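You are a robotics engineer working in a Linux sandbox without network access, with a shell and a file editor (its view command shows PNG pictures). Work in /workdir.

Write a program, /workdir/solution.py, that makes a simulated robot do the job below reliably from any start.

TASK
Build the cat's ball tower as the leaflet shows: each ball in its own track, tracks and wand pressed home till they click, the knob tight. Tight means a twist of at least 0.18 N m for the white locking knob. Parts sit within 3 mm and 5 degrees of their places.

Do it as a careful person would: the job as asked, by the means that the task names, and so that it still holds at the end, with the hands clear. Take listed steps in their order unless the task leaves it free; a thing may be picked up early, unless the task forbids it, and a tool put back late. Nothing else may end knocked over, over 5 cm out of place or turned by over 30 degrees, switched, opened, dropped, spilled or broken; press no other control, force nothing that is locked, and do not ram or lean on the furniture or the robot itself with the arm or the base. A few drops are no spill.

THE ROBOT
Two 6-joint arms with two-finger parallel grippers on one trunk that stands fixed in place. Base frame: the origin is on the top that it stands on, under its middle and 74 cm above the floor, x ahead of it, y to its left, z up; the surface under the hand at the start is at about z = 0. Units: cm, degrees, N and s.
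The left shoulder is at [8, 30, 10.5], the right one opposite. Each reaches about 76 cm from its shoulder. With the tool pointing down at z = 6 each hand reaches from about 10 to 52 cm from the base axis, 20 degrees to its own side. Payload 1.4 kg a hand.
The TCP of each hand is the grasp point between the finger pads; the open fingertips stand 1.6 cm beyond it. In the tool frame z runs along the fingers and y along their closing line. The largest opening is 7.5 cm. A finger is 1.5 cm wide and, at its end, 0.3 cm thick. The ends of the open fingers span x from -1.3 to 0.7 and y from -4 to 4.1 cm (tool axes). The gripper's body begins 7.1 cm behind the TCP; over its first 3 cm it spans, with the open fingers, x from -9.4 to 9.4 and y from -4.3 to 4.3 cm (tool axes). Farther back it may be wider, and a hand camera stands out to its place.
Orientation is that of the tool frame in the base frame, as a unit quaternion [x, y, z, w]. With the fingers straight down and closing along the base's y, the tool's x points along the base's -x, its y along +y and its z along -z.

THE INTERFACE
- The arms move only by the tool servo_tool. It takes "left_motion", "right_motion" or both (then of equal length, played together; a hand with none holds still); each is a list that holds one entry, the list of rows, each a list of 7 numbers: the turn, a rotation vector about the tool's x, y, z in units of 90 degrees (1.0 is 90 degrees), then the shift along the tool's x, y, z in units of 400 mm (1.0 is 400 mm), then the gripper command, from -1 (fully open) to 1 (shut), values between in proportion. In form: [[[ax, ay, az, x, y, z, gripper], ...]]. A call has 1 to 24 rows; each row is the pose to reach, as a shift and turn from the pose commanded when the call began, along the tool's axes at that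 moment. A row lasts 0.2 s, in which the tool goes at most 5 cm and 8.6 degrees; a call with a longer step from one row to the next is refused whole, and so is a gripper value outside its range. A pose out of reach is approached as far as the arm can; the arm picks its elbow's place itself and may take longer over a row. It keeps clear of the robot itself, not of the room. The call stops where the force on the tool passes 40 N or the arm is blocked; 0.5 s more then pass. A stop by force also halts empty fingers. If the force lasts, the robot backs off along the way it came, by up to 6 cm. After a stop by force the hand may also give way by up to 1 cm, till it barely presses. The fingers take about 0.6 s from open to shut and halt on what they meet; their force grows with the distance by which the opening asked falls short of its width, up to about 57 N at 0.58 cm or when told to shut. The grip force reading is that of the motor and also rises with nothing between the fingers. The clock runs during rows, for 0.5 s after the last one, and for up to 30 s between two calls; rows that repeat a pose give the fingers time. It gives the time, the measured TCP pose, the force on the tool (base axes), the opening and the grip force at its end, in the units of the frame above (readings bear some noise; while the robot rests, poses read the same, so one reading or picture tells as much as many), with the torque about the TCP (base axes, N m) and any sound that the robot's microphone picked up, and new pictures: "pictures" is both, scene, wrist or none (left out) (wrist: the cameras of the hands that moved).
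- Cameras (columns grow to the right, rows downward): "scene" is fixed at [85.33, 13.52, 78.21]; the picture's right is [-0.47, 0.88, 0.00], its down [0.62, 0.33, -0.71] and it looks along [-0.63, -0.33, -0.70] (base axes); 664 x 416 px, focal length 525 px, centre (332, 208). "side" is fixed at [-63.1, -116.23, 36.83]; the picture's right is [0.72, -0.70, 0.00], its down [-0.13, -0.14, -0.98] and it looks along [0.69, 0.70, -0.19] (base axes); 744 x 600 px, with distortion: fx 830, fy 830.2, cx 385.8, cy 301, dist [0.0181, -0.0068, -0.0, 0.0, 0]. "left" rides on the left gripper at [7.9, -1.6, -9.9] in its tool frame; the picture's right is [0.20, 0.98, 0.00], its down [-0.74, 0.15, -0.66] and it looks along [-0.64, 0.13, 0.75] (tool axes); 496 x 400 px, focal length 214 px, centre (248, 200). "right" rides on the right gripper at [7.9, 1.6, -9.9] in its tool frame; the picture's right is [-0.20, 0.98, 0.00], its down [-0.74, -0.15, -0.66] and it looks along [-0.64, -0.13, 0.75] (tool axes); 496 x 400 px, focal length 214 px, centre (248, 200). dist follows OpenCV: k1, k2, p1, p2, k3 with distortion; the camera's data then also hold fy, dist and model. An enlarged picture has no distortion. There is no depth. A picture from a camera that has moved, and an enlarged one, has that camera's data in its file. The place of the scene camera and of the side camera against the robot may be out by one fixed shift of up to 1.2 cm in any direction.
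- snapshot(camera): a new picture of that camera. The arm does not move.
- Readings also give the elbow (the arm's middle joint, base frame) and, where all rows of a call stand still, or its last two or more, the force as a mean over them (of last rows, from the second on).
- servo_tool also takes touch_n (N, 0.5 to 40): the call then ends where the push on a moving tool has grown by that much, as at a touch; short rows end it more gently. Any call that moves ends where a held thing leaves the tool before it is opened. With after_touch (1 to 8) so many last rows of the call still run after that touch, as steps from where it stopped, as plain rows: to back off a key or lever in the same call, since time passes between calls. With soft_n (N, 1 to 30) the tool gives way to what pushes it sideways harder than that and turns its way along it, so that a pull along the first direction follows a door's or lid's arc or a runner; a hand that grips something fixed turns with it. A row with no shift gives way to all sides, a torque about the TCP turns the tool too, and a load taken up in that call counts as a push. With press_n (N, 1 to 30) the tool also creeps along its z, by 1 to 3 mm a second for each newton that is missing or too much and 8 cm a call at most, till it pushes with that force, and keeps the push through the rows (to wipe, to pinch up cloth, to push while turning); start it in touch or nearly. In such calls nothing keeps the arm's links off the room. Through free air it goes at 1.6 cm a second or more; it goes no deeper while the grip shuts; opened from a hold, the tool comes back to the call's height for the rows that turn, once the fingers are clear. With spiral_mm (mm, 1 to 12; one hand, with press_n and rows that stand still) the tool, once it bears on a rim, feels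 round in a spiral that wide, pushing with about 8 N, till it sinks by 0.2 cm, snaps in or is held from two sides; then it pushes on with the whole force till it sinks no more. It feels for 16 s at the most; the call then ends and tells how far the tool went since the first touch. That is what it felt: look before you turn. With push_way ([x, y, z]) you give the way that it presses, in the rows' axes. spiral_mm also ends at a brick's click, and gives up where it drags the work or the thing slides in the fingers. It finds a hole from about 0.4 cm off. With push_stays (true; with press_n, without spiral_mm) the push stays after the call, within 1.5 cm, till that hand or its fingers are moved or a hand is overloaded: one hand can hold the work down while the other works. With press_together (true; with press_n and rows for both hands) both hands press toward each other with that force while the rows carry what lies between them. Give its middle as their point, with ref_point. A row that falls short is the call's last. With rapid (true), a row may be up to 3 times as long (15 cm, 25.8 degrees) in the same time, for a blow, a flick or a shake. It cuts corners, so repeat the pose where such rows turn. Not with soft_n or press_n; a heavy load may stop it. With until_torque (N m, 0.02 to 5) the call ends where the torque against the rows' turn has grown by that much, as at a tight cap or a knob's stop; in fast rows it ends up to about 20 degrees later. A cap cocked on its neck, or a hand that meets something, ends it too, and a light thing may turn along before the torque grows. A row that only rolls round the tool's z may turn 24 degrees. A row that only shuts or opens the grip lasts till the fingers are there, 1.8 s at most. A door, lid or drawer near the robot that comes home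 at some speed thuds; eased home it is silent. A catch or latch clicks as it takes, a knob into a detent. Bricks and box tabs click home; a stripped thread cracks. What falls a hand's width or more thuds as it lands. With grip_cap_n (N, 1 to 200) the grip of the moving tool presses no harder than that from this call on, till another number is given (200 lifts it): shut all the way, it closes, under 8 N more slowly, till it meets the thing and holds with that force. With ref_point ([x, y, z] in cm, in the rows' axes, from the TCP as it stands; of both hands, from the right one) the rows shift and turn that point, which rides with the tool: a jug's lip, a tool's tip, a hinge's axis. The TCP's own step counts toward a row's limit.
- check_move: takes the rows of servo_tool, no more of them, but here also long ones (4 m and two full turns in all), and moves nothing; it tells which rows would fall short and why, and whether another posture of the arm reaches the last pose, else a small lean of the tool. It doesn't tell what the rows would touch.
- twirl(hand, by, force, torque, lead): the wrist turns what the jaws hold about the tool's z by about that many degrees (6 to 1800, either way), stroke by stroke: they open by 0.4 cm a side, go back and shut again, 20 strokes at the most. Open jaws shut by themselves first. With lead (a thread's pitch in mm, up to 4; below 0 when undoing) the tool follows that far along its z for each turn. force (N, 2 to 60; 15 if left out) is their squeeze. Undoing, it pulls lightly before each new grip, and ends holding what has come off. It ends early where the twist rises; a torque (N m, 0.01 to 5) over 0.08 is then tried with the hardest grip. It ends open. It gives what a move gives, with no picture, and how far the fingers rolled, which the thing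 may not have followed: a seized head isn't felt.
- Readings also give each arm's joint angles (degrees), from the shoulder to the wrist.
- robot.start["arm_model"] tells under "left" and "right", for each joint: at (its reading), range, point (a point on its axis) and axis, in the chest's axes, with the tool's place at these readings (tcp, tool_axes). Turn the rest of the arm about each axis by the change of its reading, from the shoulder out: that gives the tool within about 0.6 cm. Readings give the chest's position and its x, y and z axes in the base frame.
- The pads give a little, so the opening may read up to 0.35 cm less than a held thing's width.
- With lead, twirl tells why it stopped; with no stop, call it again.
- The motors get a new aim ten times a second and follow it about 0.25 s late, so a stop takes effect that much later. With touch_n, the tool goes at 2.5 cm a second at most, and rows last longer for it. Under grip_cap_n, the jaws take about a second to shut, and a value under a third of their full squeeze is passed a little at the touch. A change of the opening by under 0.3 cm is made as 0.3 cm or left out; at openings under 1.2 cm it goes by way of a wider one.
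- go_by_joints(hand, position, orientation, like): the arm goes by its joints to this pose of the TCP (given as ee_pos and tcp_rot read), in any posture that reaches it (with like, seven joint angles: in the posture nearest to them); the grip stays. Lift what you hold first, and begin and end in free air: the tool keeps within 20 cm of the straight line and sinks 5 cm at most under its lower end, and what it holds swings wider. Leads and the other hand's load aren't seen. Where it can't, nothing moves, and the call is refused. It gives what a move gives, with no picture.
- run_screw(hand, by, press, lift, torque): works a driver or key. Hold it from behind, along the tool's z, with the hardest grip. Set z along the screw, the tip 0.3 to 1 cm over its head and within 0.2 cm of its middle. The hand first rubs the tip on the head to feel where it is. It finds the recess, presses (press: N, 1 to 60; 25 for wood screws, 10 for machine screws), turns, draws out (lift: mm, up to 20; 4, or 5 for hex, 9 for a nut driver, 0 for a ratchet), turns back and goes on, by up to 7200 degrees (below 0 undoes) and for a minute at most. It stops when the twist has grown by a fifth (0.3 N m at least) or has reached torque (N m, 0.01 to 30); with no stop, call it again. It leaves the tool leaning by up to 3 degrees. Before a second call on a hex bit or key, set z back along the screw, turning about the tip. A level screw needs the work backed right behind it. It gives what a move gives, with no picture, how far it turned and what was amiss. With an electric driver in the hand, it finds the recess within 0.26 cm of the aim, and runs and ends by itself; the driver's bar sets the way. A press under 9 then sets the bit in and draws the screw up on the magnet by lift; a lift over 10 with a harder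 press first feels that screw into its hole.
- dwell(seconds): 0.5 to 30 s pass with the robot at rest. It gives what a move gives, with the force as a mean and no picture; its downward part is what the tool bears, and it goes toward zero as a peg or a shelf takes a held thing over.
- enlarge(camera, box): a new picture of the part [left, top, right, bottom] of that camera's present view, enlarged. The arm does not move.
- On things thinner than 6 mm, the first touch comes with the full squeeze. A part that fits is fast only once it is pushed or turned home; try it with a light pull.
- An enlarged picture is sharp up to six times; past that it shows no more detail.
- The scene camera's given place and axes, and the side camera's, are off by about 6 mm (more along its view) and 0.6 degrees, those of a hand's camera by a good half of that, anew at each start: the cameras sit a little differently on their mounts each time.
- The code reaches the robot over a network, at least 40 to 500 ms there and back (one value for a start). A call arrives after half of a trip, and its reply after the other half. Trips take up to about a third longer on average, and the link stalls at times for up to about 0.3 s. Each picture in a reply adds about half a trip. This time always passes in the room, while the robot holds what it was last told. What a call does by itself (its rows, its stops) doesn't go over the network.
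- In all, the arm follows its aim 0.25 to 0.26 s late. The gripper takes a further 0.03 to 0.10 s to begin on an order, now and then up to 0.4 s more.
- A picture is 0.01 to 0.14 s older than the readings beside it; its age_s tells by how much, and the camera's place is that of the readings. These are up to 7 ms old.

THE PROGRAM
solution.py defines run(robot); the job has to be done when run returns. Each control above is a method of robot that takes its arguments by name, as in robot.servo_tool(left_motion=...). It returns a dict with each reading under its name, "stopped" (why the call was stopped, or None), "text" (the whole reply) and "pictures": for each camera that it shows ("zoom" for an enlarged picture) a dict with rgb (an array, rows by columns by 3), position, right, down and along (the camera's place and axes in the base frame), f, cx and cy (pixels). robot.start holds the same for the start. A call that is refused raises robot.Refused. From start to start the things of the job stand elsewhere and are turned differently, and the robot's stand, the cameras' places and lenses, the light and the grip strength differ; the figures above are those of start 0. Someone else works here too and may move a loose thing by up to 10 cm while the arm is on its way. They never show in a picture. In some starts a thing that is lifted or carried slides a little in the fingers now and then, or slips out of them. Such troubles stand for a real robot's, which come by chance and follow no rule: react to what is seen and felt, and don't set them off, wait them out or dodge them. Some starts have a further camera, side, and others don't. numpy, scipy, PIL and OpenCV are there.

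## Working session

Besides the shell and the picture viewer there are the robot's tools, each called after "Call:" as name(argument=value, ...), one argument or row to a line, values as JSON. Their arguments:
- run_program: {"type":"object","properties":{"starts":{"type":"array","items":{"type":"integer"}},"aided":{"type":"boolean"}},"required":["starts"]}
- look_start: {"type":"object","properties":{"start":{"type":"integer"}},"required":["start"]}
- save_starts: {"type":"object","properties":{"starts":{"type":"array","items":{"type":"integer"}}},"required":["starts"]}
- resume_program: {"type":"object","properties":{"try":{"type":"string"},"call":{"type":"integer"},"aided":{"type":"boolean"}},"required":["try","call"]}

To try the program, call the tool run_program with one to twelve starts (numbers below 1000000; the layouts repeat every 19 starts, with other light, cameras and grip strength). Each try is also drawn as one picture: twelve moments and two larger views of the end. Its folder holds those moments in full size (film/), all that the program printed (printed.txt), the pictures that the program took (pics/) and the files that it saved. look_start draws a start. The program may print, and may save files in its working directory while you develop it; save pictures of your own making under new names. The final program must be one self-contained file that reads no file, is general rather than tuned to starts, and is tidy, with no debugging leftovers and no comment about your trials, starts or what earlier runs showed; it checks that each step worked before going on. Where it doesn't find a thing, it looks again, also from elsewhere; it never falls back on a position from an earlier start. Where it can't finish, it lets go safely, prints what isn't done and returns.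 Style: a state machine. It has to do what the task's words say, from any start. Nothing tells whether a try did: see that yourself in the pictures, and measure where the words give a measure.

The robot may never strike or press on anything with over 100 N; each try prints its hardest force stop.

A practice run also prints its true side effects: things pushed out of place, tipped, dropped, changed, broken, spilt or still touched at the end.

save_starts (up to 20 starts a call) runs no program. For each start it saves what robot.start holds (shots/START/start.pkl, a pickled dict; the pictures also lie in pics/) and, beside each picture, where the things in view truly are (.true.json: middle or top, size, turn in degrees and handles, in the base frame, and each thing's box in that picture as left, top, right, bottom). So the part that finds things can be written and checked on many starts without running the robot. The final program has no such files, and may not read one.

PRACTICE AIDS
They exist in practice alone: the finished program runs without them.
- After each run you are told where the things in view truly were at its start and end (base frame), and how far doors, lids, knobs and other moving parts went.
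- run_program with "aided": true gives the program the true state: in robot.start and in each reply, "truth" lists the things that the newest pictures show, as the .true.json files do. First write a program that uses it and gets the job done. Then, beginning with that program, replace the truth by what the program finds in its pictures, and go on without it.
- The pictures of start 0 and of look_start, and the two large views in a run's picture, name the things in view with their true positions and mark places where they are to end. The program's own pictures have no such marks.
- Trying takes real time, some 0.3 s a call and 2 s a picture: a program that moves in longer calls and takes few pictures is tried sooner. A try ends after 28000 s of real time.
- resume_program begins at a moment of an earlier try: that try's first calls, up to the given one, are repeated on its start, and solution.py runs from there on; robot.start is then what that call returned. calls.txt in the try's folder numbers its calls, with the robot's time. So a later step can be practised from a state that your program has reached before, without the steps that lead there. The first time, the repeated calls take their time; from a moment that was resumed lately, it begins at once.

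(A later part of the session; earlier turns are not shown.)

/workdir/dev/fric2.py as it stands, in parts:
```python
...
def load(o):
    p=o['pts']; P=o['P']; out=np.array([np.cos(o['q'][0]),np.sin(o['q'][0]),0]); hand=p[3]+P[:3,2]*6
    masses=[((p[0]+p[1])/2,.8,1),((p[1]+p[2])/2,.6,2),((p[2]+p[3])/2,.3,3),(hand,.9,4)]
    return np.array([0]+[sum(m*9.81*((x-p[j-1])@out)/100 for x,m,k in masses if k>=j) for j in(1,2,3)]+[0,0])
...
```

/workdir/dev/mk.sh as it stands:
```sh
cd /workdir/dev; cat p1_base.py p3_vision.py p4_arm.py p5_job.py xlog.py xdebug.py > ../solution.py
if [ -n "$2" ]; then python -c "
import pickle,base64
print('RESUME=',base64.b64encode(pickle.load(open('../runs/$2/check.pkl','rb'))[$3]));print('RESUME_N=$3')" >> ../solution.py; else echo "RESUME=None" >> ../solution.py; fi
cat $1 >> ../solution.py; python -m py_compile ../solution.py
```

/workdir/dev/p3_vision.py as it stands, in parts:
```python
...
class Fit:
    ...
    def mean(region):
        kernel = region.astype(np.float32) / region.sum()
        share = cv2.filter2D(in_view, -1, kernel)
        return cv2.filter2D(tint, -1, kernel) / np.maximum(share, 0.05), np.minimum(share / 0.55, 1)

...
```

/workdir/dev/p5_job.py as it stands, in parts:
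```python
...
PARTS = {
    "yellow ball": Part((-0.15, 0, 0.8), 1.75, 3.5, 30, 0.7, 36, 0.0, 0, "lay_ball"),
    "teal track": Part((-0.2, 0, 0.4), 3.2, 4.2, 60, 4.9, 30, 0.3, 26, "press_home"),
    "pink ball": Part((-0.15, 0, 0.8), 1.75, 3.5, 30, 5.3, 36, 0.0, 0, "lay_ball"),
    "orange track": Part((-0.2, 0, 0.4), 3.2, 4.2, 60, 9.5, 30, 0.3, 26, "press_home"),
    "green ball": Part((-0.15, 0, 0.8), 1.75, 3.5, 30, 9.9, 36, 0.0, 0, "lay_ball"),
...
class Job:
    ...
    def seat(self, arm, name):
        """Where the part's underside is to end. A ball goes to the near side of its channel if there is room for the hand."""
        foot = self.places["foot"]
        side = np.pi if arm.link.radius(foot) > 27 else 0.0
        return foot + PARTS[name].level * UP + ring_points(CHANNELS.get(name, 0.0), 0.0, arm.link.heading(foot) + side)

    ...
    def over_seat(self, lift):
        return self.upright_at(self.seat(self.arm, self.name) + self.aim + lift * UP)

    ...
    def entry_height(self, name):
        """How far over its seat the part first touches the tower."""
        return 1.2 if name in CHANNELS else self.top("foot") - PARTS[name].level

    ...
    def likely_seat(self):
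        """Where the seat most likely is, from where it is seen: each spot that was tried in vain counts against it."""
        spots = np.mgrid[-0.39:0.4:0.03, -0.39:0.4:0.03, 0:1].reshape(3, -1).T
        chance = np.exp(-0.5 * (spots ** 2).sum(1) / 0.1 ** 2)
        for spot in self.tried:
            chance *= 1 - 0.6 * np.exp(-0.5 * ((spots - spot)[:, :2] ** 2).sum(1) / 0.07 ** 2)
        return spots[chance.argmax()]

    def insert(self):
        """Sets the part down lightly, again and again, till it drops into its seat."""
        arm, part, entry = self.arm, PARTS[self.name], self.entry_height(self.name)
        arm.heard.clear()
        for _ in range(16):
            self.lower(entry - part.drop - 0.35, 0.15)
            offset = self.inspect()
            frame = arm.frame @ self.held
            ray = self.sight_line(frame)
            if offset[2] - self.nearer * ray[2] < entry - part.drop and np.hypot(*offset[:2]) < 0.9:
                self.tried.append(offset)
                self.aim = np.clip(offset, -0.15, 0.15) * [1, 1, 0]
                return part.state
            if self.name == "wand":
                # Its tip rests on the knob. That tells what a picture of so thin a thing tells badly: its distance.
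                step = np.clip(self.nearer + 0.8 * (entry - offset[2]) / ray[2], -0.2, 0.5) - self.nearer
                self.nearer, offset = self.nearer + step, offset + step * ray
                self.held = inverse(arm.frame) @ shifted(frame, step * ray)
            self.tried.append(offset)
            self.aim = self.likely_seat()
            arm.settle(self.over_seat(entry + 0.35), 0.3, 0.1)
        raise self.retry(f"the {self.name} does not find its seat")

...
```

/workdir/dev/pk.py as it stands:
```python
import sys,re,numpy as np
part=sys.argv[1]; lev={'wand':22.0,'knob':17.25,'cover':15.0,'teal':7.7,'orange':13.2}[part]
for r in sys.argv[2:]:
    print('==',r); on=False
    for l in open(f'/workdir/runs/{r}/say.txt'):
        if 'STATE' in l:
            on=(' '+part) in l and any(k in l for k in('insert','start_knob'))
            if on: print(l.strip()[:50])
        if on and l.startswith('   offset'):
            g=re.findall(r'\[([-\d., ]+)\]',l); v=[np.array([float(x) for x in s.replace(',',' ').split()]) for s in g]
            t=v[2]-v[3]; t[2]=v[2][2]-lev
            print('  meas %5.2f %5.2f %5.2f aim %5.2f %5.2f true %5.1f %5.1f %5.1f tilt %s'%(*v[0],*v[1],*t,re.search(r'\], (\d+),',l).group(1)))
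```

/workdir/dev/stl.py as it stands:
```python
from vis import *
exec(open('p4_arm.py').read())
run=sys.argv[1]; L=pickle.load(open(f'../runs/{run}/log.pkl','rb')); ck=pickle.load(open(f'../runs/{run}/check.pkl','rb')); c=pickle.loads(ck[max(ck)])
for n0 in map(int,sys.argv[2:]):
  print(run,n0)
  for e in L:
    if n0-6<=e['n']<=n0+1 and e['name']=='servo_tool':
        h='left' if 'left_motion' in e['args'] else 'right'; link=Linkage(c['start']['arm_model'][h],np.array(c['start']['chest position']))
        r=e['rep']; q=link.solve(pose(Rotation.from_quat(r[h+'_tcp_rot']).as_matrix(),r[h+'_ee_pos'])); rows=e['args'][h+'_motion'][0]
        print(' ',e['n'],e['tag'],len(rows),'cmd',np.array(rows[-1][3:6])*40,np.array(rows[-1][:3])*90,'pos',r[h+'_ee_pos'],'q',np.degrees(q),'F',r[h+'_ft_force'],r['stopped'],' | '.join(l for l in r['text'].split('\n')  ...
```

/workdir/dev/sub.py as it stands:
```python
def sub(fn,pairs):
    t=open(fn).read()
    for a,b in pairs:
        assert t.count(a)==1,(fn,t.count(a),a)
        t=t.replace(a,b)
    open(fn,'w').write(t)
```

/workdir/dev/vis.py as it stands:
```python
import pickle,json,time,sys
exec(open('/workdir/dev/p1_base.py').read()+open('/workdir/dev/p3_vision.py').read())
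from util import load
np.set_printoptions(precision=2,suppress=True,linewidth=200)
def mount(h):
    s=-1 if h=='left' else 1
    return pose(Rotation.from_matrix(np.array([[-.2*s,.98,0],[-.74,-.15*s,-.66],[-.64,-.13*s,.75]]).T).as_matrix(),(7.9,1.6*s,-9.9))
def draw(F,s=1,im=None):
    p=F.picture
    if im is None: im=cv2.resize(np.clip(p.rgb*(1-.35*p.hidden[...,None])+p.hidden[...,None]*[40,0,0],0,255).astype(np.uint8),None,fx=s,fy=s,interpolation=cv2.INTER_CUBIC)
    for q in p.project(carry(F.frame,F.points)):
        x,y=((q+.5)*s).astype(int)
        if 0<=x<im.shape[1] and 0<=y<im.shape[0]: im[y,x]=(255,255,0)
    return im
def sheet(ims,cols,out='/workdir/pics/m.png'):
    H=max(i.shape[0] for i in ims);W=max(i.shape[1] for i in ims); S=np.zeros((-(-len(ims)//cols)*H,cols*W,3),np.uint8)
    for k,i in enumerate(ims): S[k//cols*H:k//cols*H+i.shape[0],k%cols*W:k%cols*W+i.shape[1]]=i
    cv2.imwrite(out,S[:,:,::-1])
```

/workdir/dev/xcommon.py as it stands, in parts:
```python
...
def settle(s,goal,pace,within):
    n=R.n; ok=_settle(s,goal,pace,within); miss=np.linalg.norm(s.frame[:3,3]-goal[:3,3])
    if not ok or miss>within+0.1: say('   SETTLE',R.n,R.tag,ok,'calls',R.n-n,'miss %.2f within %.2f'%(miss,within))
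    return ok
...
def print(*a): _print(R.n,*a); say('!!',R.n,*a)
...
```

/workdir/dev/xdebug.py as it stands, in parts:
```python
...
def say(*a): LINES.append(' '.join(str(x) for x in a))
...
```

Call:
run_program(
  starts=[1201,7001,7002,7003,7004,7005,7006,7007,7008,7009,7010,7011],
  aided=true,
)

```text
start 1201: the program ran to its end; ended at 1138 s after 600 calls; force stops 0; side effects: none; picture: runs/033_start1201/film.png
truly, at the start (base frame, cm): purple track foot middle [30.5, -5.6, 3.0], turned 89.0 degrees; yellow track ball middle [20.0, -32.7, 2.2], turned -97.0 degrees; pink track ball middle [19.0, -40.6, 2.2], turned -97.0 degrees; green track ball middle [20.9, -24.7, 2.2], turned -97.0 degrees; blue track cover middle [38.4, 29.4, 1.3], turned -94.0 degrees; teal track middle [24.9, 20.9, 3.2], turned -94.0 degrees; orange track middle [33.9, -29.2, 4.1], turned -97.0 degrees; white locking knob middle [28.0, -41.6, 1.7], turned -97.0 degrees; red teaser wand middle [37.4, -43.2, 5.2], turned -97.0 degrees; white track tray middle [30.1, 24.0, 0.6], turned -94.0 degrees; grey ball tray middle [29.4, -33.7, 0.9], turned -97.0 degrees; purple t-shirt middle [59.2, 43.8, 4.4], its own corners (two of the hem, then the upper outer ends) [[49.8, 43.0, 0.3], [60.2, 45.6, 0.2], [51.1, 30.9, 1.2], [52.3, 49.7, 0.1]], the middle of its top edge [70.2, 40.6, 0.5], 12% lying open; ball tower leaflet middle [57.6, -6.3, 13.3], turned -90.0 degrees
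truly, at the end (base frame, cm): purple track foot middle [30.7, -5.8, 3.0], turned 89.0 degrees; yellow track ball middle [26.2, -10.6, 2.5], turned 12.0 degrees; pink track ball middle [26.9, -9.7, 7.1], turned 18.0 degrees; green track ball middle [28.6, -2.1, 11.7], turned -77.0 degrees; blue track cover middle [30.8, -5.7, 15.0], turned -150.0 degrees; teal track middle [30.7, -5.8, 7.7], turned -124.0 degrees; orange track middle [30.7, -5.8, 13.2], turned -52.0 degrees; white locking knob middle [30.7, -5.8, 17.2], turned 16.0 degrees; red teaser wand middle [30.7, -5.8, 22.0], turned -27.0 degrees; grey ball tray middle [29.4, -33.7, 0.9], turned -97.0 degrees; white track tray middle [30.1, 24.0, 0.6], turned -94.0 degrees
483 The knob is tight: it stood 0.40 N m.
573 insert: the wand does not find its seat
600 The ball tower is built.

start 7001: the program ran to its end; ended at 859 s after 510 calls; force stops 0; side effects: none; picture: runs/033_start7001/film.png
truly, at the start (base frame, cm): purple track foot middle [24.4, 17.8, 3.0], turned 33.0 degrees; yellow track ball middle [18.7, -15.8, 2.2], turned -82.0 degrees; pink track ball middle [19.8, -23.8, 2.2], turned -82.0 degrees; green track ball middle [17.6, -7.9, 2.2], turned -82.0 degrees; blue track cover middle [38.8, 52.0, 1.3], turned -92.0 degrees; teal track middle [25.7, 43.1, 3.2], turned -92.0 degrees; orange track middle [31.3, -9.0, 4.1], turned -82.0 degrees; white locking knob middle [28.7, -22.5, 1.7], turned -82.0 degrees; red teaser wand middle [38.2, -21.7, 5.2], turned -82.0 degrees; ball tower leaflet middle [57.2, 15.7, 13.3], turned -91.0 degrees; white track tray middle [30.8, 46.3, 0.6], turned -92.0 degrees; grey ball tray middle [28.1, -14.5, 0.9], turned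 -82.0 degrees; purple t-shirt middle [59.2, 63.8, 4.4], its own corners (two of the hem, then the upper outer ends) [[49.8, 63.0, 0.3], [60.2, 65.6, 0.2], [51.1, 50.9, 1.2], [52.3, 69.7, 0.1]], the middle of its top edge [70.2, 60.6, 0.5], 12% lying open; model tower middle [83.0, 33.0, 0.6], turned -172.0 degrees
truly, at the end (base frame, cm): purple track foot middle [24.3, 17.6, 3.0], turned 33.0 degrees; yellow track ball middle [30.0, 13.9, 2.5], turned -42.0 degrees; pink track ball middle [28.8, 14.1, 7.1], turned -33.0 degrees; green track ball middle [27.9, 15.2, 11.7], turned -40.0 degrees; blue track cover middle [24.3, 17.6, 15.0], turned -161.0 degrees; teal track middle [24.3, 17.6, 7.7], turned -161.0 degrees; orange track middle [24.3, 17.6, 13.2], turned -59.0 degrees; white locking knob middle [24.3, 17.6, 17.2], turned -7.0 degrees; red teaser wand middle [24.3, 17.6, 22.0], turned -58.0 degrees; white track tray middle [30.8, 46.3, 0.6], turned -92.0 degrees; grey ball tray middle [28.1, -14.5, 0.9], turned -82.0 degrees
469 The knob is tight: it stood 0.40 N m.
510 The ball tower is built.

start 7002: the program ran to its end; ended at 958 s after 536 calls; force stops 0; side effects: none; picture: runs/033_start7002/film.png
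truly, at the start (base frame, cm): purple track foot middle [30.4, 16.8, 3.0], turned 30.0 degrees; yellow track ball middle [17.1, -14.9, 2.2], turned -89.0 degrees; pink track ball middle [17.3, -22.9, 2.2], turned -89.0 degrees; green track ball middle [17.0, -6.9, 2.2], turned -89.0 degrees; blue track cover middle [38.2, 50.3, 1.3], turned -96.0 degrees; teal track middle [24.5, 42.3, 3.2], turned -96.0 degrees; orange track middle [30.5, -9.7, 4.1], turned -89.0 degrees; white locking knob middle [26.3, -22.7, 1.7], turned -89.0 degrees; red teaser wand middle [35.8, -23.1, 5.2], turned -89.0 degrees; white track tray middle [29.8, 45.2, 0.6], turned -96.0 degrees; grey ball tray middle [26.6, -14.7, 0.9], turned -89.0 degrees; ball tower leaflet middle [58.2, 14.3, 13.3], turned -89.0 degrees; white button tray middle [55.0, 10.2, -14.4], turned -90.0 degrees; purple t-shirt middle [59.2, 63.8, 4.4], its own corners (two of the hem, then the upper outer ends) [[49.8, 63.0, 0.3], [60.2, 65.6, 0.2], [51.1, 50.9, 1.2], [52.3, 69.7, 0.1]], the middle of its top edge [70.2, 60.6, 0.5], 12% lying open
truly, at the end (base frame, cm): purple track foot middle [30.3, 16.7, 3.0], turned 30.0 degrees; yellow track ball middle [24.3, 19.5, 2.5], turned -43.0 degrees; pink track ball middle [27.6, 11.7, 7.1], turned -12.0 degrees; green track ball middle [26.2, 18.3, 11.7], turned -44.0 degrees; blue track cover middle [30.3, 16.6, 15.0], turned -159.0 degrees; teal track middle [30.3, 16.7, 7.7], turned -161.0 degrees; orange track middle [30.3, 16.7, 13.2], turned -60.0 degrees; white locking knob middle [30.3, 16.7, 17.2], turned -7.0 degrees; red teaser wand middle [30.3, 16.7, 22.0], turned -58.0 degrees; white track tray middle [29.8, 45.2, 0.6], turned -96.0 degrees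; grey ball tray middle [26.6, -14.7, 0.9], turned -89.0 degrees
488 The knob is tight: it stood 0.36 N m.
536 The ball tower is built.

start 7003: the program ran to its end; ended at 893 s after 520 calls; force stops 0; side effects: none; picture: runs/033_start7003/film.png
truly, at the start (base frame, cm): purple track foot middle [26.2, 14.2, 3.0], turned -86.0 degrees; yellow track ball middle [19.5, -14.2, 2.2], turned -92.0 degrees; pink track ball middle [19.1, -22.2, 2.2], turned -92.0 degrees; green track ball middle [19.8, -6.2, 2.2], turned -92.0 degrees; blue track cover middle [34.4, 55.4, 1.3], turned -86.0 degrees; teal track middle [22.3, 45.0, 3.2], turned -86.0 degrees; orange track middle [33.1, -9.7, 4.1], turned -92.0 degrees; white locking knob middle [28.1, -22.5, 1.7], turned -92.0 degrees; red teaser wand middle [37.6, -23.4, 5.2], turned -92.0 degrees; ball tower leaflet middle [58.3, 17.0, 13.3], turned -87.0 degrees; grey ball tray middle [28.9, -14.6, 0.9], turned -92.0 degrees; white track tray middle [27.0, 48.8, 0.6], turned -86.0 degrees; purple t-shirt middle [59.2, 63.8, 4.4], its own corners (two of the hem, then the upper outer ends) [[49.8, 63.0, 0.3], [60.2, 65.6, 0.2], [51.1, 50.9, 1.2], [52.3, 69.7, 0.1]], the middle of its top edge [70.2, 60.6, 0.5], 12% lying open; model tower middle [83.0, 33.0, 0.6], turned -172.0 degrees
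truly, at the end (base frame, cm): purple track foot middle [26.2, 14.1, 3.0], turned -87.0 degrees; yellow track ball middle [23.4, 7.9, 2.5], turned -78.0 degrees; pink track ball middle [23.9, 9.2, 7.1], turned -10.0 degrees; green track ball middle [29.4, 11.4, 11.7], turned -59.0 degrees; blue track cover middle [26.2, 14.2, 15.0], turned -169.0 degrees; teal track middle [26.2, 14.1, 7.7], turned -170.0 degrees; orange track middle [26.2, 14.1, 13.2], turned -76.0 degrees; white locking knob middle [26.2, 14.1, 17.2], turned -23.0 degrees; red teaser wand middle [26.2, 14.1, 22.0], turned -37.0 degrees; white track tray middle [27.0, 48.8, 0.6], turned -86.0 degrees; grey ball tray middle [28.9, -14.6, 0.9], turned -92.0 degrees
458 The knob is tight: it stood 0.41 N m.
520 The ball tower is built.

start 7004: the program ran to its end; ended at 985 s after 508 calls; force stops 0; side effects: none; picture: runs/033_start7004/film.png
truly, at the start (base frame, cm): purple track foot middle [24.0, -24.3, 3.0], turned 172.0 degrees; yellow track ball middle [18.2, -57.3, 2.2], turned -77.0 degrees; pink track ball middle [19.9, -65.1, 2.2], turned -77.0 degrees; green track ball middle [16.4, -49.5, 2.2], turned -77.0 degrees; blue track cover middle [36.6, 8.8, 1.3], turned -106.0 degrees; teal track middle [21.6, 3.3, 3.2], turned -106.0 degrees; orange track middle [30.3, -49.5, 4.1], turned -77.0 degrees; white locking knob middle [28.7, -63.2, 1.7], turned -77.0 degrees; red teaser wand middle [38.1, -61.6, 5.2], turned -77.0 degrees; ball tower leaflet middle [57.0, -22.9, 13.3], turned -89.0 degrees; purple t-shirt middle [59.2, 23.8, 4.4], its own corners (two of the hem, then the upper outer ends) [[49.8, 23.0, 0.3], [60.2, 25.6, 0.2], [51.1, 10.9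, 1.2], [52.3, 29.7, 0.1]], the middle of its top edge [70.2, 20.6, 0.5], 12% lying open; white track tray middle [27.4, 5.2, 0.6], turned -106.0 degrees; grey ball tray middle [27.4, -55.3, 0.9], turned -77.0 degrees
truly, at the end (base frame, cm): purple track foot middle [24.1, -24.7, 3.0], turned 171.0 degrees; yellow track ball middle [30.5, -22.4, 2.5], turned 9.0 degrees; pink track ball middle [29.4, -22.7, 7.1], turned 3.0 degrees; green track ball middle [28.3, -23.1, 11.7], turned -3.0 degrees; blue track cover middle [24.2, -24.8, 15.0], turned -142.0 degrees; teal track middle [24.1, -24.7, 7.7], turned -155.0 degrees; orange track middle [24.1, -24.7, 13.2], turned -19.0 degrees; white locking knob middle [24.1, -24.7, 17.2], turned 27.0 degrees; red teaser wand middle [24.1, -24.7, 22.0], turned -15.0 degrees; grey ball tray middle [27.4, -55.3, 0.9], turned -77.0 degrees
468 The knob is tight: it stood 0.35 N m.
508 The ball tower is built.

start 7005: the program ran to its end; ended at 900 s after 550 calls; force stops 0; side effects: none; picture: runs/033_start7005/film.png
truly, at the start (base frame, cm): purple track foot middle [25.0, 15.8, 3.0], turned 147.0 degrees; yellow track ball middle [19.9, -14.4, 2.2], turned -96.0 degrees; pink track ball middle [19.1, -22.3, 2.2], turned -96.0 degrees; green track ball middle [20.7, -6.4, 2.2], turned -96.0 degrees; blue track cover middle [37.6, 49.4, 1.3], turned -98.0 degrees; teal track middle [23.6, 41.8, 3.2], turned -98.0 degrees; orange track middle [33.9, -10.7, 4.1], turned -96.0 degrees; white locking knob middle [28.1, -23.2, 1.7], turned -96.0 degrees; red teaser wand middle [37.5, -24.7, 5.2], turned -96.0 degrees; grey ball tray middle [29.4, -15.3, 0.9], turned -96.0 degrees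; white track tray middle [29.0, 44.6, 0.6], turned -98.0 degrees; ball tower leaflet middle [56.4, 14.1, 13.3], turned -91.0 degrees; purple t-shirt middle [59.2, 63.8, 4.4], its own corners (two of the hem, then the upper outer ends) [[49.8, 63.0, 0.3], [60.2, 65.6, 0.2], [51.1, 50.9, 1.2], [52.3, 69.7, 0.1]], the middle of its top edge [70.2, 60.6, 0.5], 12% lying open; model tower middle [83.0, 33.0, 0.6], turned -172.0 degrees
truly, at the end (base frame, cm): purple track foot middle [24.9, 15.7, 3.0], turned 145.0 degrees; yellow track ball middle [22.1, 9.7, 2.5], turned -79.0 degrees; pink track ball middle [29.2, 12.1, 7.1], turned -59.0 degrees; green track ball middle [28.8, 13.5, 11.7], turned -61.0 degrees; blue track cover middle [24.9, 15.7, 15.0], turned -168.0 degrees; teal track middle [24.9, 15.7, 7.7], turned -171.0 degrees; orange track middle [24.9, 15.7, 13.2], turned -64.0 degrees; white locking knob middle [24.9, 15.7, 17.2], turned -24.0 degrees; red teaser wand middle [24.9, 15.7, 22.0], turned -38.0 degrees; white track tray middle [29.0, 44.6, 0.6], turned -98.0 degrees; grey ball tray middle [29.4, -15.3, 0.9], turned -96.0 degrees
499 The knob is tight: it stood 0.37 N m.
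550 The ball tower is built.

start 7006: the program ran to its end; ended at 820 s after 509 calls; force stops 0; side effects: none; picture: runs/033_start7006/film.png
truly, at the start (base frame, cm): purple track foot middle [29.0, -23.5, 3.0], turned 26.0 degrees; yellow track ball middle [19.3, -53.8, 2.2], turned -86.0 degrees; pink track ball middle [19.8, -61.8, 2.2], turned -86.0 degrees; green track ball middle [18.7, -45.8, 2.2], turned -86.0 degrees; blue track cover middle [34.7, 10.8, 1.3], turned -93.0 degrees; teal track middle [21.3, 2.1, 3.2], turned -93.0 degrees; orange track middle [32.4, -47.8, 4.1], turned -86.0 degrees; white locking knob middle [28.8, -61.1, 1.7], turned -86.0 degrees; red teaser wand middle [38.3, -60.9, 5.2], turned -86.0 degrees; ball tower leaflet middle [56.1, -28.0, 13.3], turned -87.0 degrees; purple t-shirt middle [59.2, 23.8, 4.4], its own corners (two of the hem, then the upper outer ends) [[49.8, 23.0, 0.3], [60.2, 25.6, 0.2], [51.1, 10.9, 1.2], [52.3, 29.7, 0.1]], the middle of its top edge [70.2, 20.6, 0.5], 12% lying open; grey ball tray middle [28.7, -53.1, 0.9], turned -86.0 degrees; white track tray middle [26.5, 5.3, 0.6], turned -93.0 degrees; game token middle [80.0, -40.0, -0.3], turned 90.0 degrees; game token middle [80.0, -40.0, -0.8], turned 60.0 degrees; game token middle [80.0, -40.0, -1.2], turned 30.0 degrees
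truly, at the end (base frame, cm): purple track foot middle [29.1, -23.7, 3.0], turned 26.0 degrees; yellow track ball middle [35.5, -21.3, 2.5], turned -9.0 degrees; pink track ball middle [34.3, -21.9, 7.1], turned -3.0 degrees; green track ball middle [33.4, -22.8, 11.7], turned -14.0 degrees; blue track cover middle [29.1, -23.7, 15.0], turned -134.0 degrees; teal track middle [29.1, -23.7, 7.7], turned -143.0 degrees; orange track middle [29.1, -23.7, 13.2], turned -37.0 degrees; white locking knob middle [29.1, -23.7, 17.2], turned 20.0 degrees; red teaser wand middle [29.1, -23.7, 22.0], turned -27.0 degrees; grey ball tray middle [28.7, -53.1, 0.9], turned -86.0 degrees
truly, parts that move: brown mailer right front ear turns from 90 (shut) to 0 (open) degrees: -0 at the start, -0 to -0 on the way, -0 at the end
458 The knob is tight: it stood 0.33 N m.
509 The ball tower is built.

start 7007: the program ran to its end; ended at 1068 s after 604 calls; force stops 0; side effects: none; picture: runs/033_start7007/film.png
truly, at the start (base frame, cm): purple track foot middle [28.9, 17.9, 3.0], turned 172.0 degrees; yellow track ball middle [19.5, -13.7, 2.2], turned -91.0 degrees; pink track ball middle [19.4, -21.7, 2.2], turned -91.0 degrees; green track ball middle [19.6, -5.7, 2.2], turned -91.0 degrees; blue track cover middle [36.7, 54.9, 1.3], turned -85.0 degrees; teal track middle [24.7, 44.4, 3.2], turned -85.0 degrees; orange track middle [33.1, -8.9, 4.1], turned -91.0 degrees; white locking knob middle [28.4, -21.8, 1.7], turned -91.0 degrees; red teaser wand middle [37.9, -22.5, 5.2], turned -91.0 degrees; ball tower leaflet middle [57.2, 17.1, 13.3], turned -90.0 degrees; grey ball tray middle [29.0, -13.9, 0.9], turned -91.0 degrees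; white track tray middle [29.4, 48.3, 0.6], turned -85.0 degrees; purple t-shirt middle [59.2, 63.8, 4.4], its own corners (two of the hem, then the upper outer ends) [[49.8, 63.0, 0.3], [60.2, 65.6, 0.2], [51.1, 50.9, 1.2], [52.3, 69.7, 0.1]], the middle of its top edge [70.2, 60.6, 0.5], 12% lying open; model tower middle [83.0, 33.0, 0.6], turned -172.0 degrees
truly, at the end (base frame, cm): purple track foot middle [28.8, 17.7, 3.0], turned 172.0 degrees; yellow track ball middle [34.9, 14.7, 2.5], turned -46.0 degrees; pink track ball middle [33.8, 15.4, 7.1], turned -48.0 degrees; green track ball middle [33.0, 16.1, 11.7], turned -57.0 degrees; blue track cover middle [28.9, 17.7, 15.0], turned -151.0 degrees; teal track middle [28.8, 17.7, 7.7], turned -138.0 degrees; orange track middle [28.8, 17.7, 13.2], turned -110.0 degrees; white locking knob middle [28.8, 17.7, 17.2], turned -7.0 degrees; red teaser wand middle [28.8, 17.7, 22.0], turned -60.0 degrees; white track tray middle [29.4, 48.3, 0.6], turned -85.0 degrees
67 carry_over: the teal track is not in the fingers
157 grasp: the fingers have missed the orange track
557 The knob is tight: it stood 0.33 N m.
604 The ball tower is built.

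start 7008: the program ran to its end; ended at 861 s after 537 calls; force stops 0; side effects: none; picture: runs/033_start7008/film.png
truly, at the start (base frame, cm): purple track foot middle [24.1, -21.9, 3.0], turned 10.0 degrees; yellow track ball middle [18.3, -53.2, 2.2], turned -100.0 degrees; pink track ball middle [16.9, -61.1, 2.2], turned -100.0 degrees; green track ball middle [19.7, -45.3, 2.2], turned -100.0 degrees; blue track cover middle [36.3, 13.2, 1.3], turned -102.0 degrees; teal track middle [21.9, 6.5, 3.2], turned -102.0 degrees; orange track middle [32.5, -50.6, 4.1], turned -100.0 degrees; white locking knob middle [25.8, -62.6, 1.7], turned -100.0 degrees; red teaser wand middle [35.1, -64.7, 5.2], turned -100.0 degrees; ball tower leaflet middle [57.3, -26.2, 13.3], turned -92.0 degrees; purple t-shirt middle [59.2, 23.8, 4.4], its own corners (two of the hem, then the upper outer ends) [[49.8, 23.0, 0.3], [60.2, 25.6, 0.2], [51.1, 10.9, 1.2], [52.3, 29.7, 0.1]], the middle of its top edge [70.2, 20.6, 0.5], 12% lying open; white track tray middle [27.5, 8.9, 0.6], turned -102.0 degrees; grey ball tray middle [27.7, -54.8, 0.9], turned -100.0 degrees; white button tray middle [55.0, -29.8, -14.4], turned -90.0 degrees; arcade stick case middle [55.0, -2.2, -10.6], turned -90.0 degrees; game token middle [80.0, -40.0, -0.3], turned 90.0 degrees
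truly, at the end (base frame, cm): purple track foot middle [24.0, -22.3, 3.0], turned 11.0 degrees; yellow track ball middle [30.1, -19.2, 2.5], turned -9.0 degrees; pink track ball middle [29.2, -20.1, 7.1], turned 0.0 degrees; green track ball middle [28.2, -20.9, 11.7], turned -26.0 degrees; blue track cover middle [24.1, -22.3, 15.0], turned -132.0 degrees; teal track middle [24.0, -22.3, 7.7], turned -144.0 degrees; orange track middle [24.0, -22.3, 13.2], turned -34.0 degrees; white locking knob middle [24.0, -22.3, 17.2], turned 25.0 degrees; red teaser wand middle [24.0, -22.3, 22.0], turned -24.0 degrees; grey ball tray middle [27.6, -54.8, 0.9], turned -100.0 degrees
483 The knob is tight: it stood 0.40 N m.
537 The ball tower is built.

start 7009: the program ran to its end; ended at 1002 s after 534 calls; force stops 0; side effects: none; picture: runs/033_start7009/film.png
truly, at the start (base frame, cm): purple track foot middle [29.2, -28.4, 3.0], turned -15.0 degrees; yellow track ball middle [21.5, -56.2, 2.2], turned -88.0 degrees; pink track ball middle [21.8, -64.2, 2.2], turned -88.0 degrees; green track ball middle [21.3, -48.2, 2.2], turned -88.0 degrees; blue track cover middle [35.8, 10.6, 1.3], turned -104.0 degrees; teal track middle [21.0, 4.6, 3.2], turned -104.0 degrees; orange track middle [34.9, -50.8, 4.1], turned -88.0 degrees; white locking knob middle [30.8, -63.9, 1.7], turned -88.0 degrees; red teaser wand middle [40.3, -64.2, 5.2], turned -88.0 degrees; ball tower leaflet middle [57.1, -25.7, 13.3], turned -90.0 degrees; purple t-shirt middle [59.2, 23.8, 4.4], its own corners (two of the hem, then the upper outer ends) [[49.8, 23.0, 0.3], [60.2, 25.6, 0.2], [51.1, 10.9, 1.2], [52.3, 29.7, 0.1]], the middle of its top edge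 [70.2, 20.6, 0.5], 12% lying open; white track tray middle [26.7, 6.7, 0.6], turned -104.0 degrees; grey ball tray middle [31.0, -55.9, 0.9], turned -88.0 degrees
truly, at the end (base frame, cm): purple track foot middle [29.0, -28.9, 3.0], turned -14.0 degrees; yellow track ball middle [35.6, -27.8, 2.5], turned -19.0 degrees; pink track ball middle [34.6, -28.1, 7.1], turned -14.0 degrees; green track ball middle [33.4, -28.5, 11.7], turned -28.0 degrees; blue track cover middle [29.1, -28.9, 15.0], turned -155.0 degrees; teal track middle [29.0, -28.9, 7.7], turned -168.0 degrees; orange track middle [29.0, -28.9, 13.2], turned -45.0 degrees; white locking knob middle [29.0, -28.9, 17.2], turned 15.0 degrees; red teaser wand middle [29.0, -28.9, 22.0], turned -40.0 degrees; grey ball tray middle [31.0, -55.9, 0.9], turned -88.0 degrees
183 approach: the cover has moved
479 The knob is tight: it stood 0.41 N m.
534 The ball tower is built.

start 7010: the program ran to its end; ended at 992 s after 501 calls; force stops 0; side effects: none; picture: runs/033_start7010/film.png
truly, at the start (base frame, cm): purple track foot middle [29.8, -23.1, 3.0], turned 140.0 degrees; yellow track ball middle [19.9, -51.5, 2.2], turned -101.0 degrees; pink track ball middle [18.4, -59.4, 2.2], turned -101.0 degrees; green track ball middle [21.5, -43.7, 2.2], turned -101.0 degrees; blue track cover middle [35.5, 10.8, 1.3], turned -101.0 degrees; teal track middle [21.1, 3.9, 3.2], turned -101.0 degrees; orange track middle [34.1, -49.2, 4.1], turned -101.0 degrees; white locking knob middle [27.2, -61.1, 1.7], turned -101.0 degrees; red teaser wand middle [36.4, -63.5, 5.2], turned -101.0 degrees; purple t-shirt middle [59.2, 23.8, 4.4], its own corners (two of the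 hem, then the upper outer ends) [[49.8, 23.0, 0.3], [60.2, 25.6, 0.2], [51.1, 10.9, 1.2], [52.3, 29.7, 0.1]], the middle of its top edge [70.2, 20.6, 0.5], 12% lying open; grey ball tray middle [29.2, -53.4, 0.9], turned -101.0 degrees; white track tray middle [26.7, 6.4, 0.6], turned -101.0 degrees
truly, at the end (base frame, cm): purple track foot middle [29.9, -23.3, 3.0], turned 139.0 degrees; yellow track ball middle [36.4, -21.5, 2.5], turned -28.0 degrees; pink track ball middle [35.2, -21.9, 7.1], turned -18.0 degrees; green track ball middle [34.2, -22.8, 11.7], turned -3.0 degrees; blue track cover middle [30.0, -23.4, 15.0], turned -142.0 degrees; teal track middle [29.9, -23.3, 7.7], turned -155.0 degrees; orange track middle [29.9, -23.3, 13.2], turned -51.0 degrees; white locking knob middle [29.9, -23.3, 17.2], turned 12.0 degrees; red teaser wand middle [29.9, -23.3, 22.0], turned -38.0 degrees; grey ball tray middle [29.2, -53.4, 0.9], turned -101.0 degrees
461 The knob is tight: it stood 0.33 N m.
501 The ball tower is built.

start 7011: the program ran to its end; ended at 841 s after 524 calls; force stops 0; side effects: none; picture: runs/033_start7011/film.png
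truly, at the start (base frame, cm): purple track foot middle [24.6, -23.1, 3.0], turned -157.0 degrees; yellow track ball middle [17.0, -51.0, 2.2], turned -90.0 degrees; pink track ball middle [17.0, -59.0, 2.2], turned -90.0 degrees; green track ball middle [17.0, -43.0, 2.2], turned -90.0 degrees; blue track cover middle [32.3, 11.0, 1.3], turned -104.0 degrees; teal track middle [17.6, 4.8, 3.2], turned -104.0 degrees; orange track middle [30.5, -46.0, 4.1], turned -90.0 degrees; white locking knob middle [26.0, -59.0, 1.7], turned -90.0 degrees; red teaser wand middle [35.5, -59.5, 5.2], turned -90.0 degrees; purple t-shirt middle [54.2, 28.8, 4.4], its own corners (two of the hem, then the upper outer ends) [[44.8, 28.0, 0.3], [55.2, 30.6, 0.2], [46.1, 15.9, 1.2], [47.3, 34.7, 0.1]], the middle of its top edge [65.2, 25.6, 0.5], 12% lying open; grey ball tray middle [26.5, -51.0, 0.9], turned -90.0 degrees; white track tray middle [23.3, 7.0, 0.6], turned -104.0 degrees
truly, at the end (base frame, cm): purple track foot middle [24.5, -23.4, 3.0], turned -156.0 degrees; yellow track ball middle [30.6, -20.4, 2.5], turned 0.0 degrees; pink track ball middle [29.4, -20.9, 7.1], turned 3.0 degrees; green track ball middle [28.4, -21.4, 11.7], turned 6.0 degrees; blue track cover middle [24.6, -23.4, 15.0], turned -141.0 degrees; teal track middle [24.5, -23.4, 7.7], turned -157.0 degrees; orange track middle [24.5, -23.4, 13.2], turned -33.0 degrees; white locking knob middle [24.5, -23.4, 17.2], turned 22.0 degrees; red teaser wand middle [24.5, -23.4, 22.0], turned -22.0 degrees; grey ball tray middle [26.5, -51.0, 0.9], turned -90.0 degrees
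482 The knob is tight: it stood 0.40 N m.
524 The ball tower is built.
```

```bash
cd /workdir/dev; grep -B3 -A2 '!! 67' ../runs/033_start7007/say.txt | cut -c1-330;  grep -B8 -A9 '!! 157' ../runs/033_start7007/say.txt | cut -c1-160; python pk.py wand 033_start1201 | cut -c1-80
```

```text
62 STATE grasp teal track left 0 0 t 125.7
66 STATE carry_over teal track left 0 0 t 133.3
67    call {} [-1.75 23.11  6.17] [ 0.2  -0.12] F [ 0.1  0.9 -0.6] M [ 0.03 -0.01  0.03] gap 0.0 stopped in row 7 (left hand): the held thing left the tool; the commanded pose is now the measured one [('teal', [25.7, 44.6, 3.2], 0, -75.0), ('foot', [28.9, 17.9, 3.0], 0, 172.0)]
!! 67 carry_over: the teal track is not in the fingers
67 STATE let_go teal track left 0 0 t 135.9
69 STATE choose teal track left 0 0 t 139.8
144 STATE verify pink ball left 24 0 t 270.8
145 STATE choose pink ball left 24 0 t 270.8
145 STATE approach orange track left 14 0 t 270.8
  fit74 147 orange1 sup 0.49 col 0.98 seen 6.37 sd 0.01 0.08 [30.58 -8.94  0.54] axis [0.31 0.21] chg [-0.54  0.07  0.17]
  fit75 150 orange1 sup 0.52 col 0.92 seen 8.24 sd 0.00 0.08 [30.62 -9.02  0.62] axis [0.32 0.09] chg [ 0.56 -0.23  0.16]
  fit76 153 orange1 sup 0.53 col 0.99 seen 6.38 sd 0.01 0.11 [30.68 -9.16  0.35] axis [0.38 0.09] chg [ 0.57 -0.26 -0.19]
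153 STATE grasp orange track left 14 0 t 284.4
   SETTLE 156 grasp True calls 3 miss 0.35 within 0.15
!! 157 grasp: the fingers have missed the orange track
157 STATE let_go orange track left 14 0 t 291.3
159 STATE choose orange track left 14 0 t 295.2
159 STATE search orange track left 14 0 t 295.2
  fit77 164 purple2 sup 0.58 col 0.85 seen 11.51 sd 0.01 0.07 [29.44 18.77 -0.07] axis [-0.04 -0.68] chg [ 0.49 -0.43 -0.07]
  fit78 165 green1 sup 0.79 col 0.96 seen 0.60 sd 0.09 0.30 [20.44 -5.57 -0.24] axis [ 0. -0.] chg [ 0.05 -0.54 -0.64]
  fit79 166 white1 sup 0.35 col 0.48 seen 1.17 sd 0.11 0.29 [36.47 16.02 -0.08] axis [ 0.05 -0.05] chg [ 0.51 -0.08 -0.48]
  fit80 167 white1 sup 0.14 col 0.26 seen 1.16 sd 0.10 0.29 [27.9  19.14  0.52] axis [ 0.03 -0.01] chg [ 2.34 -1.3   0.12]
  fit81 168 white1 sup 0.10 col 0.38 seen 1.16 sd 0.07 0.30 [23.39 17.84  0.3 ] axis [-0.02  0.  ] chg [-1.61 -0.15 -0.1 ]
  fit82 172 orange1 sup 0.55 col 0.93 seen 8.23 sd 0.01 0.08 [30.47 -9.13  0.37] axis [-0.04 -0.03] chg [ 0.82 -0.5  -0.03]
== 033_start1201
509 STATE insert wand right 32 0 t 976.5
  meas  0.00 -0.24  0.75 aim  0.00  0.00 true  -0.3  -0.4   0.9 tilt 1
  meas -0.08 -0.14  1.01 aim  0.00  0.00 true  -0.2  -0.2   0.9 tilt 2
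  meas -0.10 -0.18  1.00 aim  0.00  0.00 true  -0.2  -0.2   0.9 tilt 1
  meas -0.04 -0.14  0.96 aim  0.00  0.00 true  -0.2  -0.2   0.9 tilt 1
  meas -0.21 -0.17  1.00 aim  0.00  0.03 true  -0.3  -0.2   0.9 tilt 1
  meas -0.27 -0.08  1.07 aim  0.00  0.03 true  -0.4  -0.1   0.9 tilt 1
  meas -0.19 -0.12  1.02 aim  0.00  0.03 true  -0.3  -0.2   0.9 tilt 1
  meas -0.08 -0.13  0.96 aim  0.00  0.03 true  -0.2  -0.1   0.9 tilt 1
  meas -0.34 -0.13  1.03 aim  0.00  0.03 true  -0.4  -0.1   0.9 tilt 1
  meas -0.09  0.05  0.92 aim  0.00  0.03 true  -0.3   0.0   0.9 tilt 1
  meas -0.17 -0.48  1.06 aim  0.03  0.00 true  -0.2  -0.4   0.9 tilt 1
  meas -0.10 -0.17  1.08 aim  0.03  0.00 true  -0.2  -0.1   0.9 tilt 1
  meas -0.28  0.06  0.99 aim  0.03  0.03 true  -0.3   0.0   0.9 tilt 0
  meas -0.07 -0.13  0.99 aim  0.03  0.03 true  -0.1  -0.1   0.9 tilt 0
  meas -0.15 -0.08  0.98 aim  0.03  0.03 true  -0.2  -0.1   0.9 tilt 0
  meas -0.03 -0.15  1.04 aim  0.03  0.03 true  -0.1  -0.1   0.9 tilt 1
581 STATE insert wand right 32 0 t 1098.9
  meas  0.13 -0.08  0.98 aim  0.03  0.03 true   0.0  -0.1   0.9 tilt 1
  meas -0.01  0.04  0.16 aim  0.03  0.03 true   0.0   0.1   0.1 tilt 0
```

```bash
cd /workdir/dev; cat > drift.py <<'EOF'
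import sys,re,glob,numpy as np
for part in ('wand','knob','cover','teal','orange'):
    seqs=[]
    for f in sorted(glob.glob('/workdir/runs/0[23][23489]_*/say.txt')):
        on=False; S=[]
        for l in open(f):
            if 'STATE' in l: on=(' insert '+part) in l
            if on and l.startswith('   offset'):
                g=re.findall(r'\[([-\d., e]+)\]',l); v=[np.array([float(x) for x in s.replace(',',' ').split()]) for s in g]
                S.append(np.r_[v[0][:2]-v[1],v[0][2]])
        if S: seqs.append((f.split('/')[-2],np.array(S)))
    n=[len(s) for _,s in seqs]
    print(part,'pecks mean %.1f max %d'%(np.mean(n),max(n)),np.bincount(n))
    a=np.vstack([s[1:-2,:2] for _,s in seqs if len(s)>3] or [np.zeros((1,2))]); b=np.vstack([s[2:-1,:2] for _,s in seqs if len(s)>3] or [np.zeros((1,2))])
    print('   lag-1 slope',(a*b).sum()/max((a*a).sum(),1e-9),'rms',np.sqrt((a*a).mean(0)),len(a))
    if part=='wand':
        for r,s in seqs:
            if len(s)>4: print('  ',r,len(s),'mean',s[1:-1,:2].mean(0).round(2),'sd',s[1:-1,:2].std(0).round(2))
EOF
python drift.py; python stl.py 033_start1201 516 | cut -c1-200 | head -20; python - <<'EOF'
import pickle
L=pickle.load(open('/workdir/runs/033_start7007/log.pkl','rb'))
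for e in L[152:158]: print(e['n'],e['name'],e['state']['left_finger_gap'],e['state']['left_grasp_force'],e['state']['left_ee_pos'],e['state']['clock'],[ (t['centre'],t.get('tilt')) for t in e['rep'].get('truth',[]) if 'orange t' in t['name']])
EOF
```

```text
wand pecks mean 3.8 max 19 [ 0  8 14 11  4  6  0  1  0  1  0  0  0  0  0  0  1  0  1  1]
   lag-1 slope 0.1316285677386026 rms [0.19567831 0.13044977] 70
   022_start21 5 mean [0.11 0.04] sd [0.1  0.17]
   022_start24 16 mean [-0.03 -0.  ] sd [0.11 0.06]
   024_start32 7 mean [-0.02  0.11] sd [0.11 0.07]
   028_start102 5 mean [-0.11  0.  ] sd [0.03 0.12]
   028_start109 19 mean [0.07 0.05] sd [0.29 0.11]
   029_start108 5 mean [-0.03 -0.18] sd [0.   0.04]
   029_start122 9 mean [-0.07 -0.09] sd [0.12 0.05]
   033_start1201 18 mean [-0.14 -0.15] sd [0.11 0.11]
   033_start7003 5 mean [ 0.   -0.07] sd [0.13 0.15]
   033_start7006 5 mean [-0.14  0.04] sd [0.14 0.08]
   033_start7008 5 mean [-0.05  0.05] sd [0.18 0.04]
knob pecks mean 1.3 max 7 [ 0 38  8  1  0  0  0  1]
   lag-1 slope 0.7655629139072847 rms [0.18062392 0.07158911] 4
cover pecks mean 1.4 max 9 [ 0 40  3  2  2  0  0  0  0  1]
   lag-1 slope 0.7453754080522308 rms [0.18333712 0.1110743 ] 8
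teal pecks mean 1.4 max 6 [ 0 36  9  4  0  0  1]
   lag-1 slope 0.8369024443002379 rms [0.31670175 0.23194827] 3
orange pecks mean 1.1 max 5 [ 0 46  2  0  0  1]
   lag-1 slope 1.300813008130081 rms [0.03605551 0.06964194] 2
033_start1201 516
  510 insert 12 cmd [-0.11  0.37  0.11] [-1.31 -3.42 -0.02] pos [30.05, -6.15, 27.21] q [44.36 -1.15 75.46 70.03  0.81  0.06] F [2.0, 3.7, 7.3] None right joints allow a turn about the tool's z of: [1
  512 insert 5 cmd [-0.85  0.02 -0.37] [-0.03  1.58  0.02] pos [30.33, -5.81, 27.66] q [44.39  1.   71.85 72.08  0.92  0.05] F [-5.8, -2.9, -7.6] None right joints allow a turn about the tool's z of: 
  513 insert 11 cmd [0.75 0.09 0.65] [-0.05 -1.63  1.16] pos [30.15, -5.98, 27.18] q [44.26 -1.21 75.8  69.34  1.17  0.15] F [0.5, 3.2, 8.6] None right joints allow a turn about the tool's z of: [120.
  515 insert 5 cmd [-0.77  0.15 -0.43] [ 0.86  2.14 -0.7 ] pos [30.39, -5.59, 27.59] q [44.52  1.83 70.97 72.57  1.03  0.14] F [-1.9, -3.6, -6.6] None right joints allow a turn about the tool's z of: 
  516 insert 3 cmd [ 0.17 -0.03 -0.39] [ 0.12 -1.51 -0.03] pos [30.28, -5.71, 27.43] q [44.58  1.6  71.48 72.6   0.86  0.19] F [5.1, 3.9, 6.2] None right joints allow a turn about the tool's z of: [12
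  517 insert 3 cmd [-0.07  0.    0.01] [-0.   -0.16 -0.  ] pos [30.27, -5.7, 27.42] q [44.6   1.59 71.52 72.58  0.85  0.22] F [4.1, 3.0, 4.7] None right joints allow a turn about the tool's z of: [120
153 enlarge 6.76 0.1 [29.66, -8.47, 4.22] 284.4 [([30.1, -9.6, 4.1], 0)]
154 servo_tool 6.76 0.0 [29.89, -8.42, 4.0] 286.5 [([30.1, -9.6, 4.1], 0)]
155 servo_tool 6.76 0.1 [29.79, -8.81, 3.91] 287.9 [([30.1, -9.6, 4.1], 0)]
156 servo_tool 6.76 0.0 [29.88, -8.48, 3.74] 289.2 [([30.1, -9.6, 4.1], 0)]
157 servo_tool 5.13 57.0 [29.88, -8.47, 3.75] 291.3 [([30.0, -9.7, 4.1], 0)]
158 servo_tool 5.66 0.0 [29.89, -8.45, 4.25] 293.1 [([30.0, -9.7, 4.1], 0)]
```

```bash
cd /workdir/dev; python - <<'EOF'
from sub import sub
sub('p5_job.py',[
("""        \"\"\"Sets the part down lightly, again and again, till it drops into its seat.\"\"\"
        arm, part, entry = self.arm, PARTS[self.name], self.entry_height(self.name)
""","""        \"\"\"Sets the part down lightly, again and again, till it drops into its seat. A drift on the way down is allowed for.\"\"\"
        arm, part, entry, drift = self.arm, PARTS[self.name], self.entry_height(self.name), np.zeros(3)
"""),
("""                return part.state
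            if self.name == "wand":
""","""                return part.state
            drift[:2] += 0.3 * np.clip(offset - self.aim - drift, -0.3, 0.3)[:2]
            if self.name == "wand":
"""),
("""            self.aim = self.likely_seat()
            arm.settle(self.over_seat(entry + 0.35), 0.3, 0.1)
""","""            self.aim = self.likely_seat() - drift
            arm.settle(self.over_seat(entry + 0.35), 0.3, 0.1)
"""),
])
EOF
sh mk.sh xcommon.py
```

```text
(no output)
```

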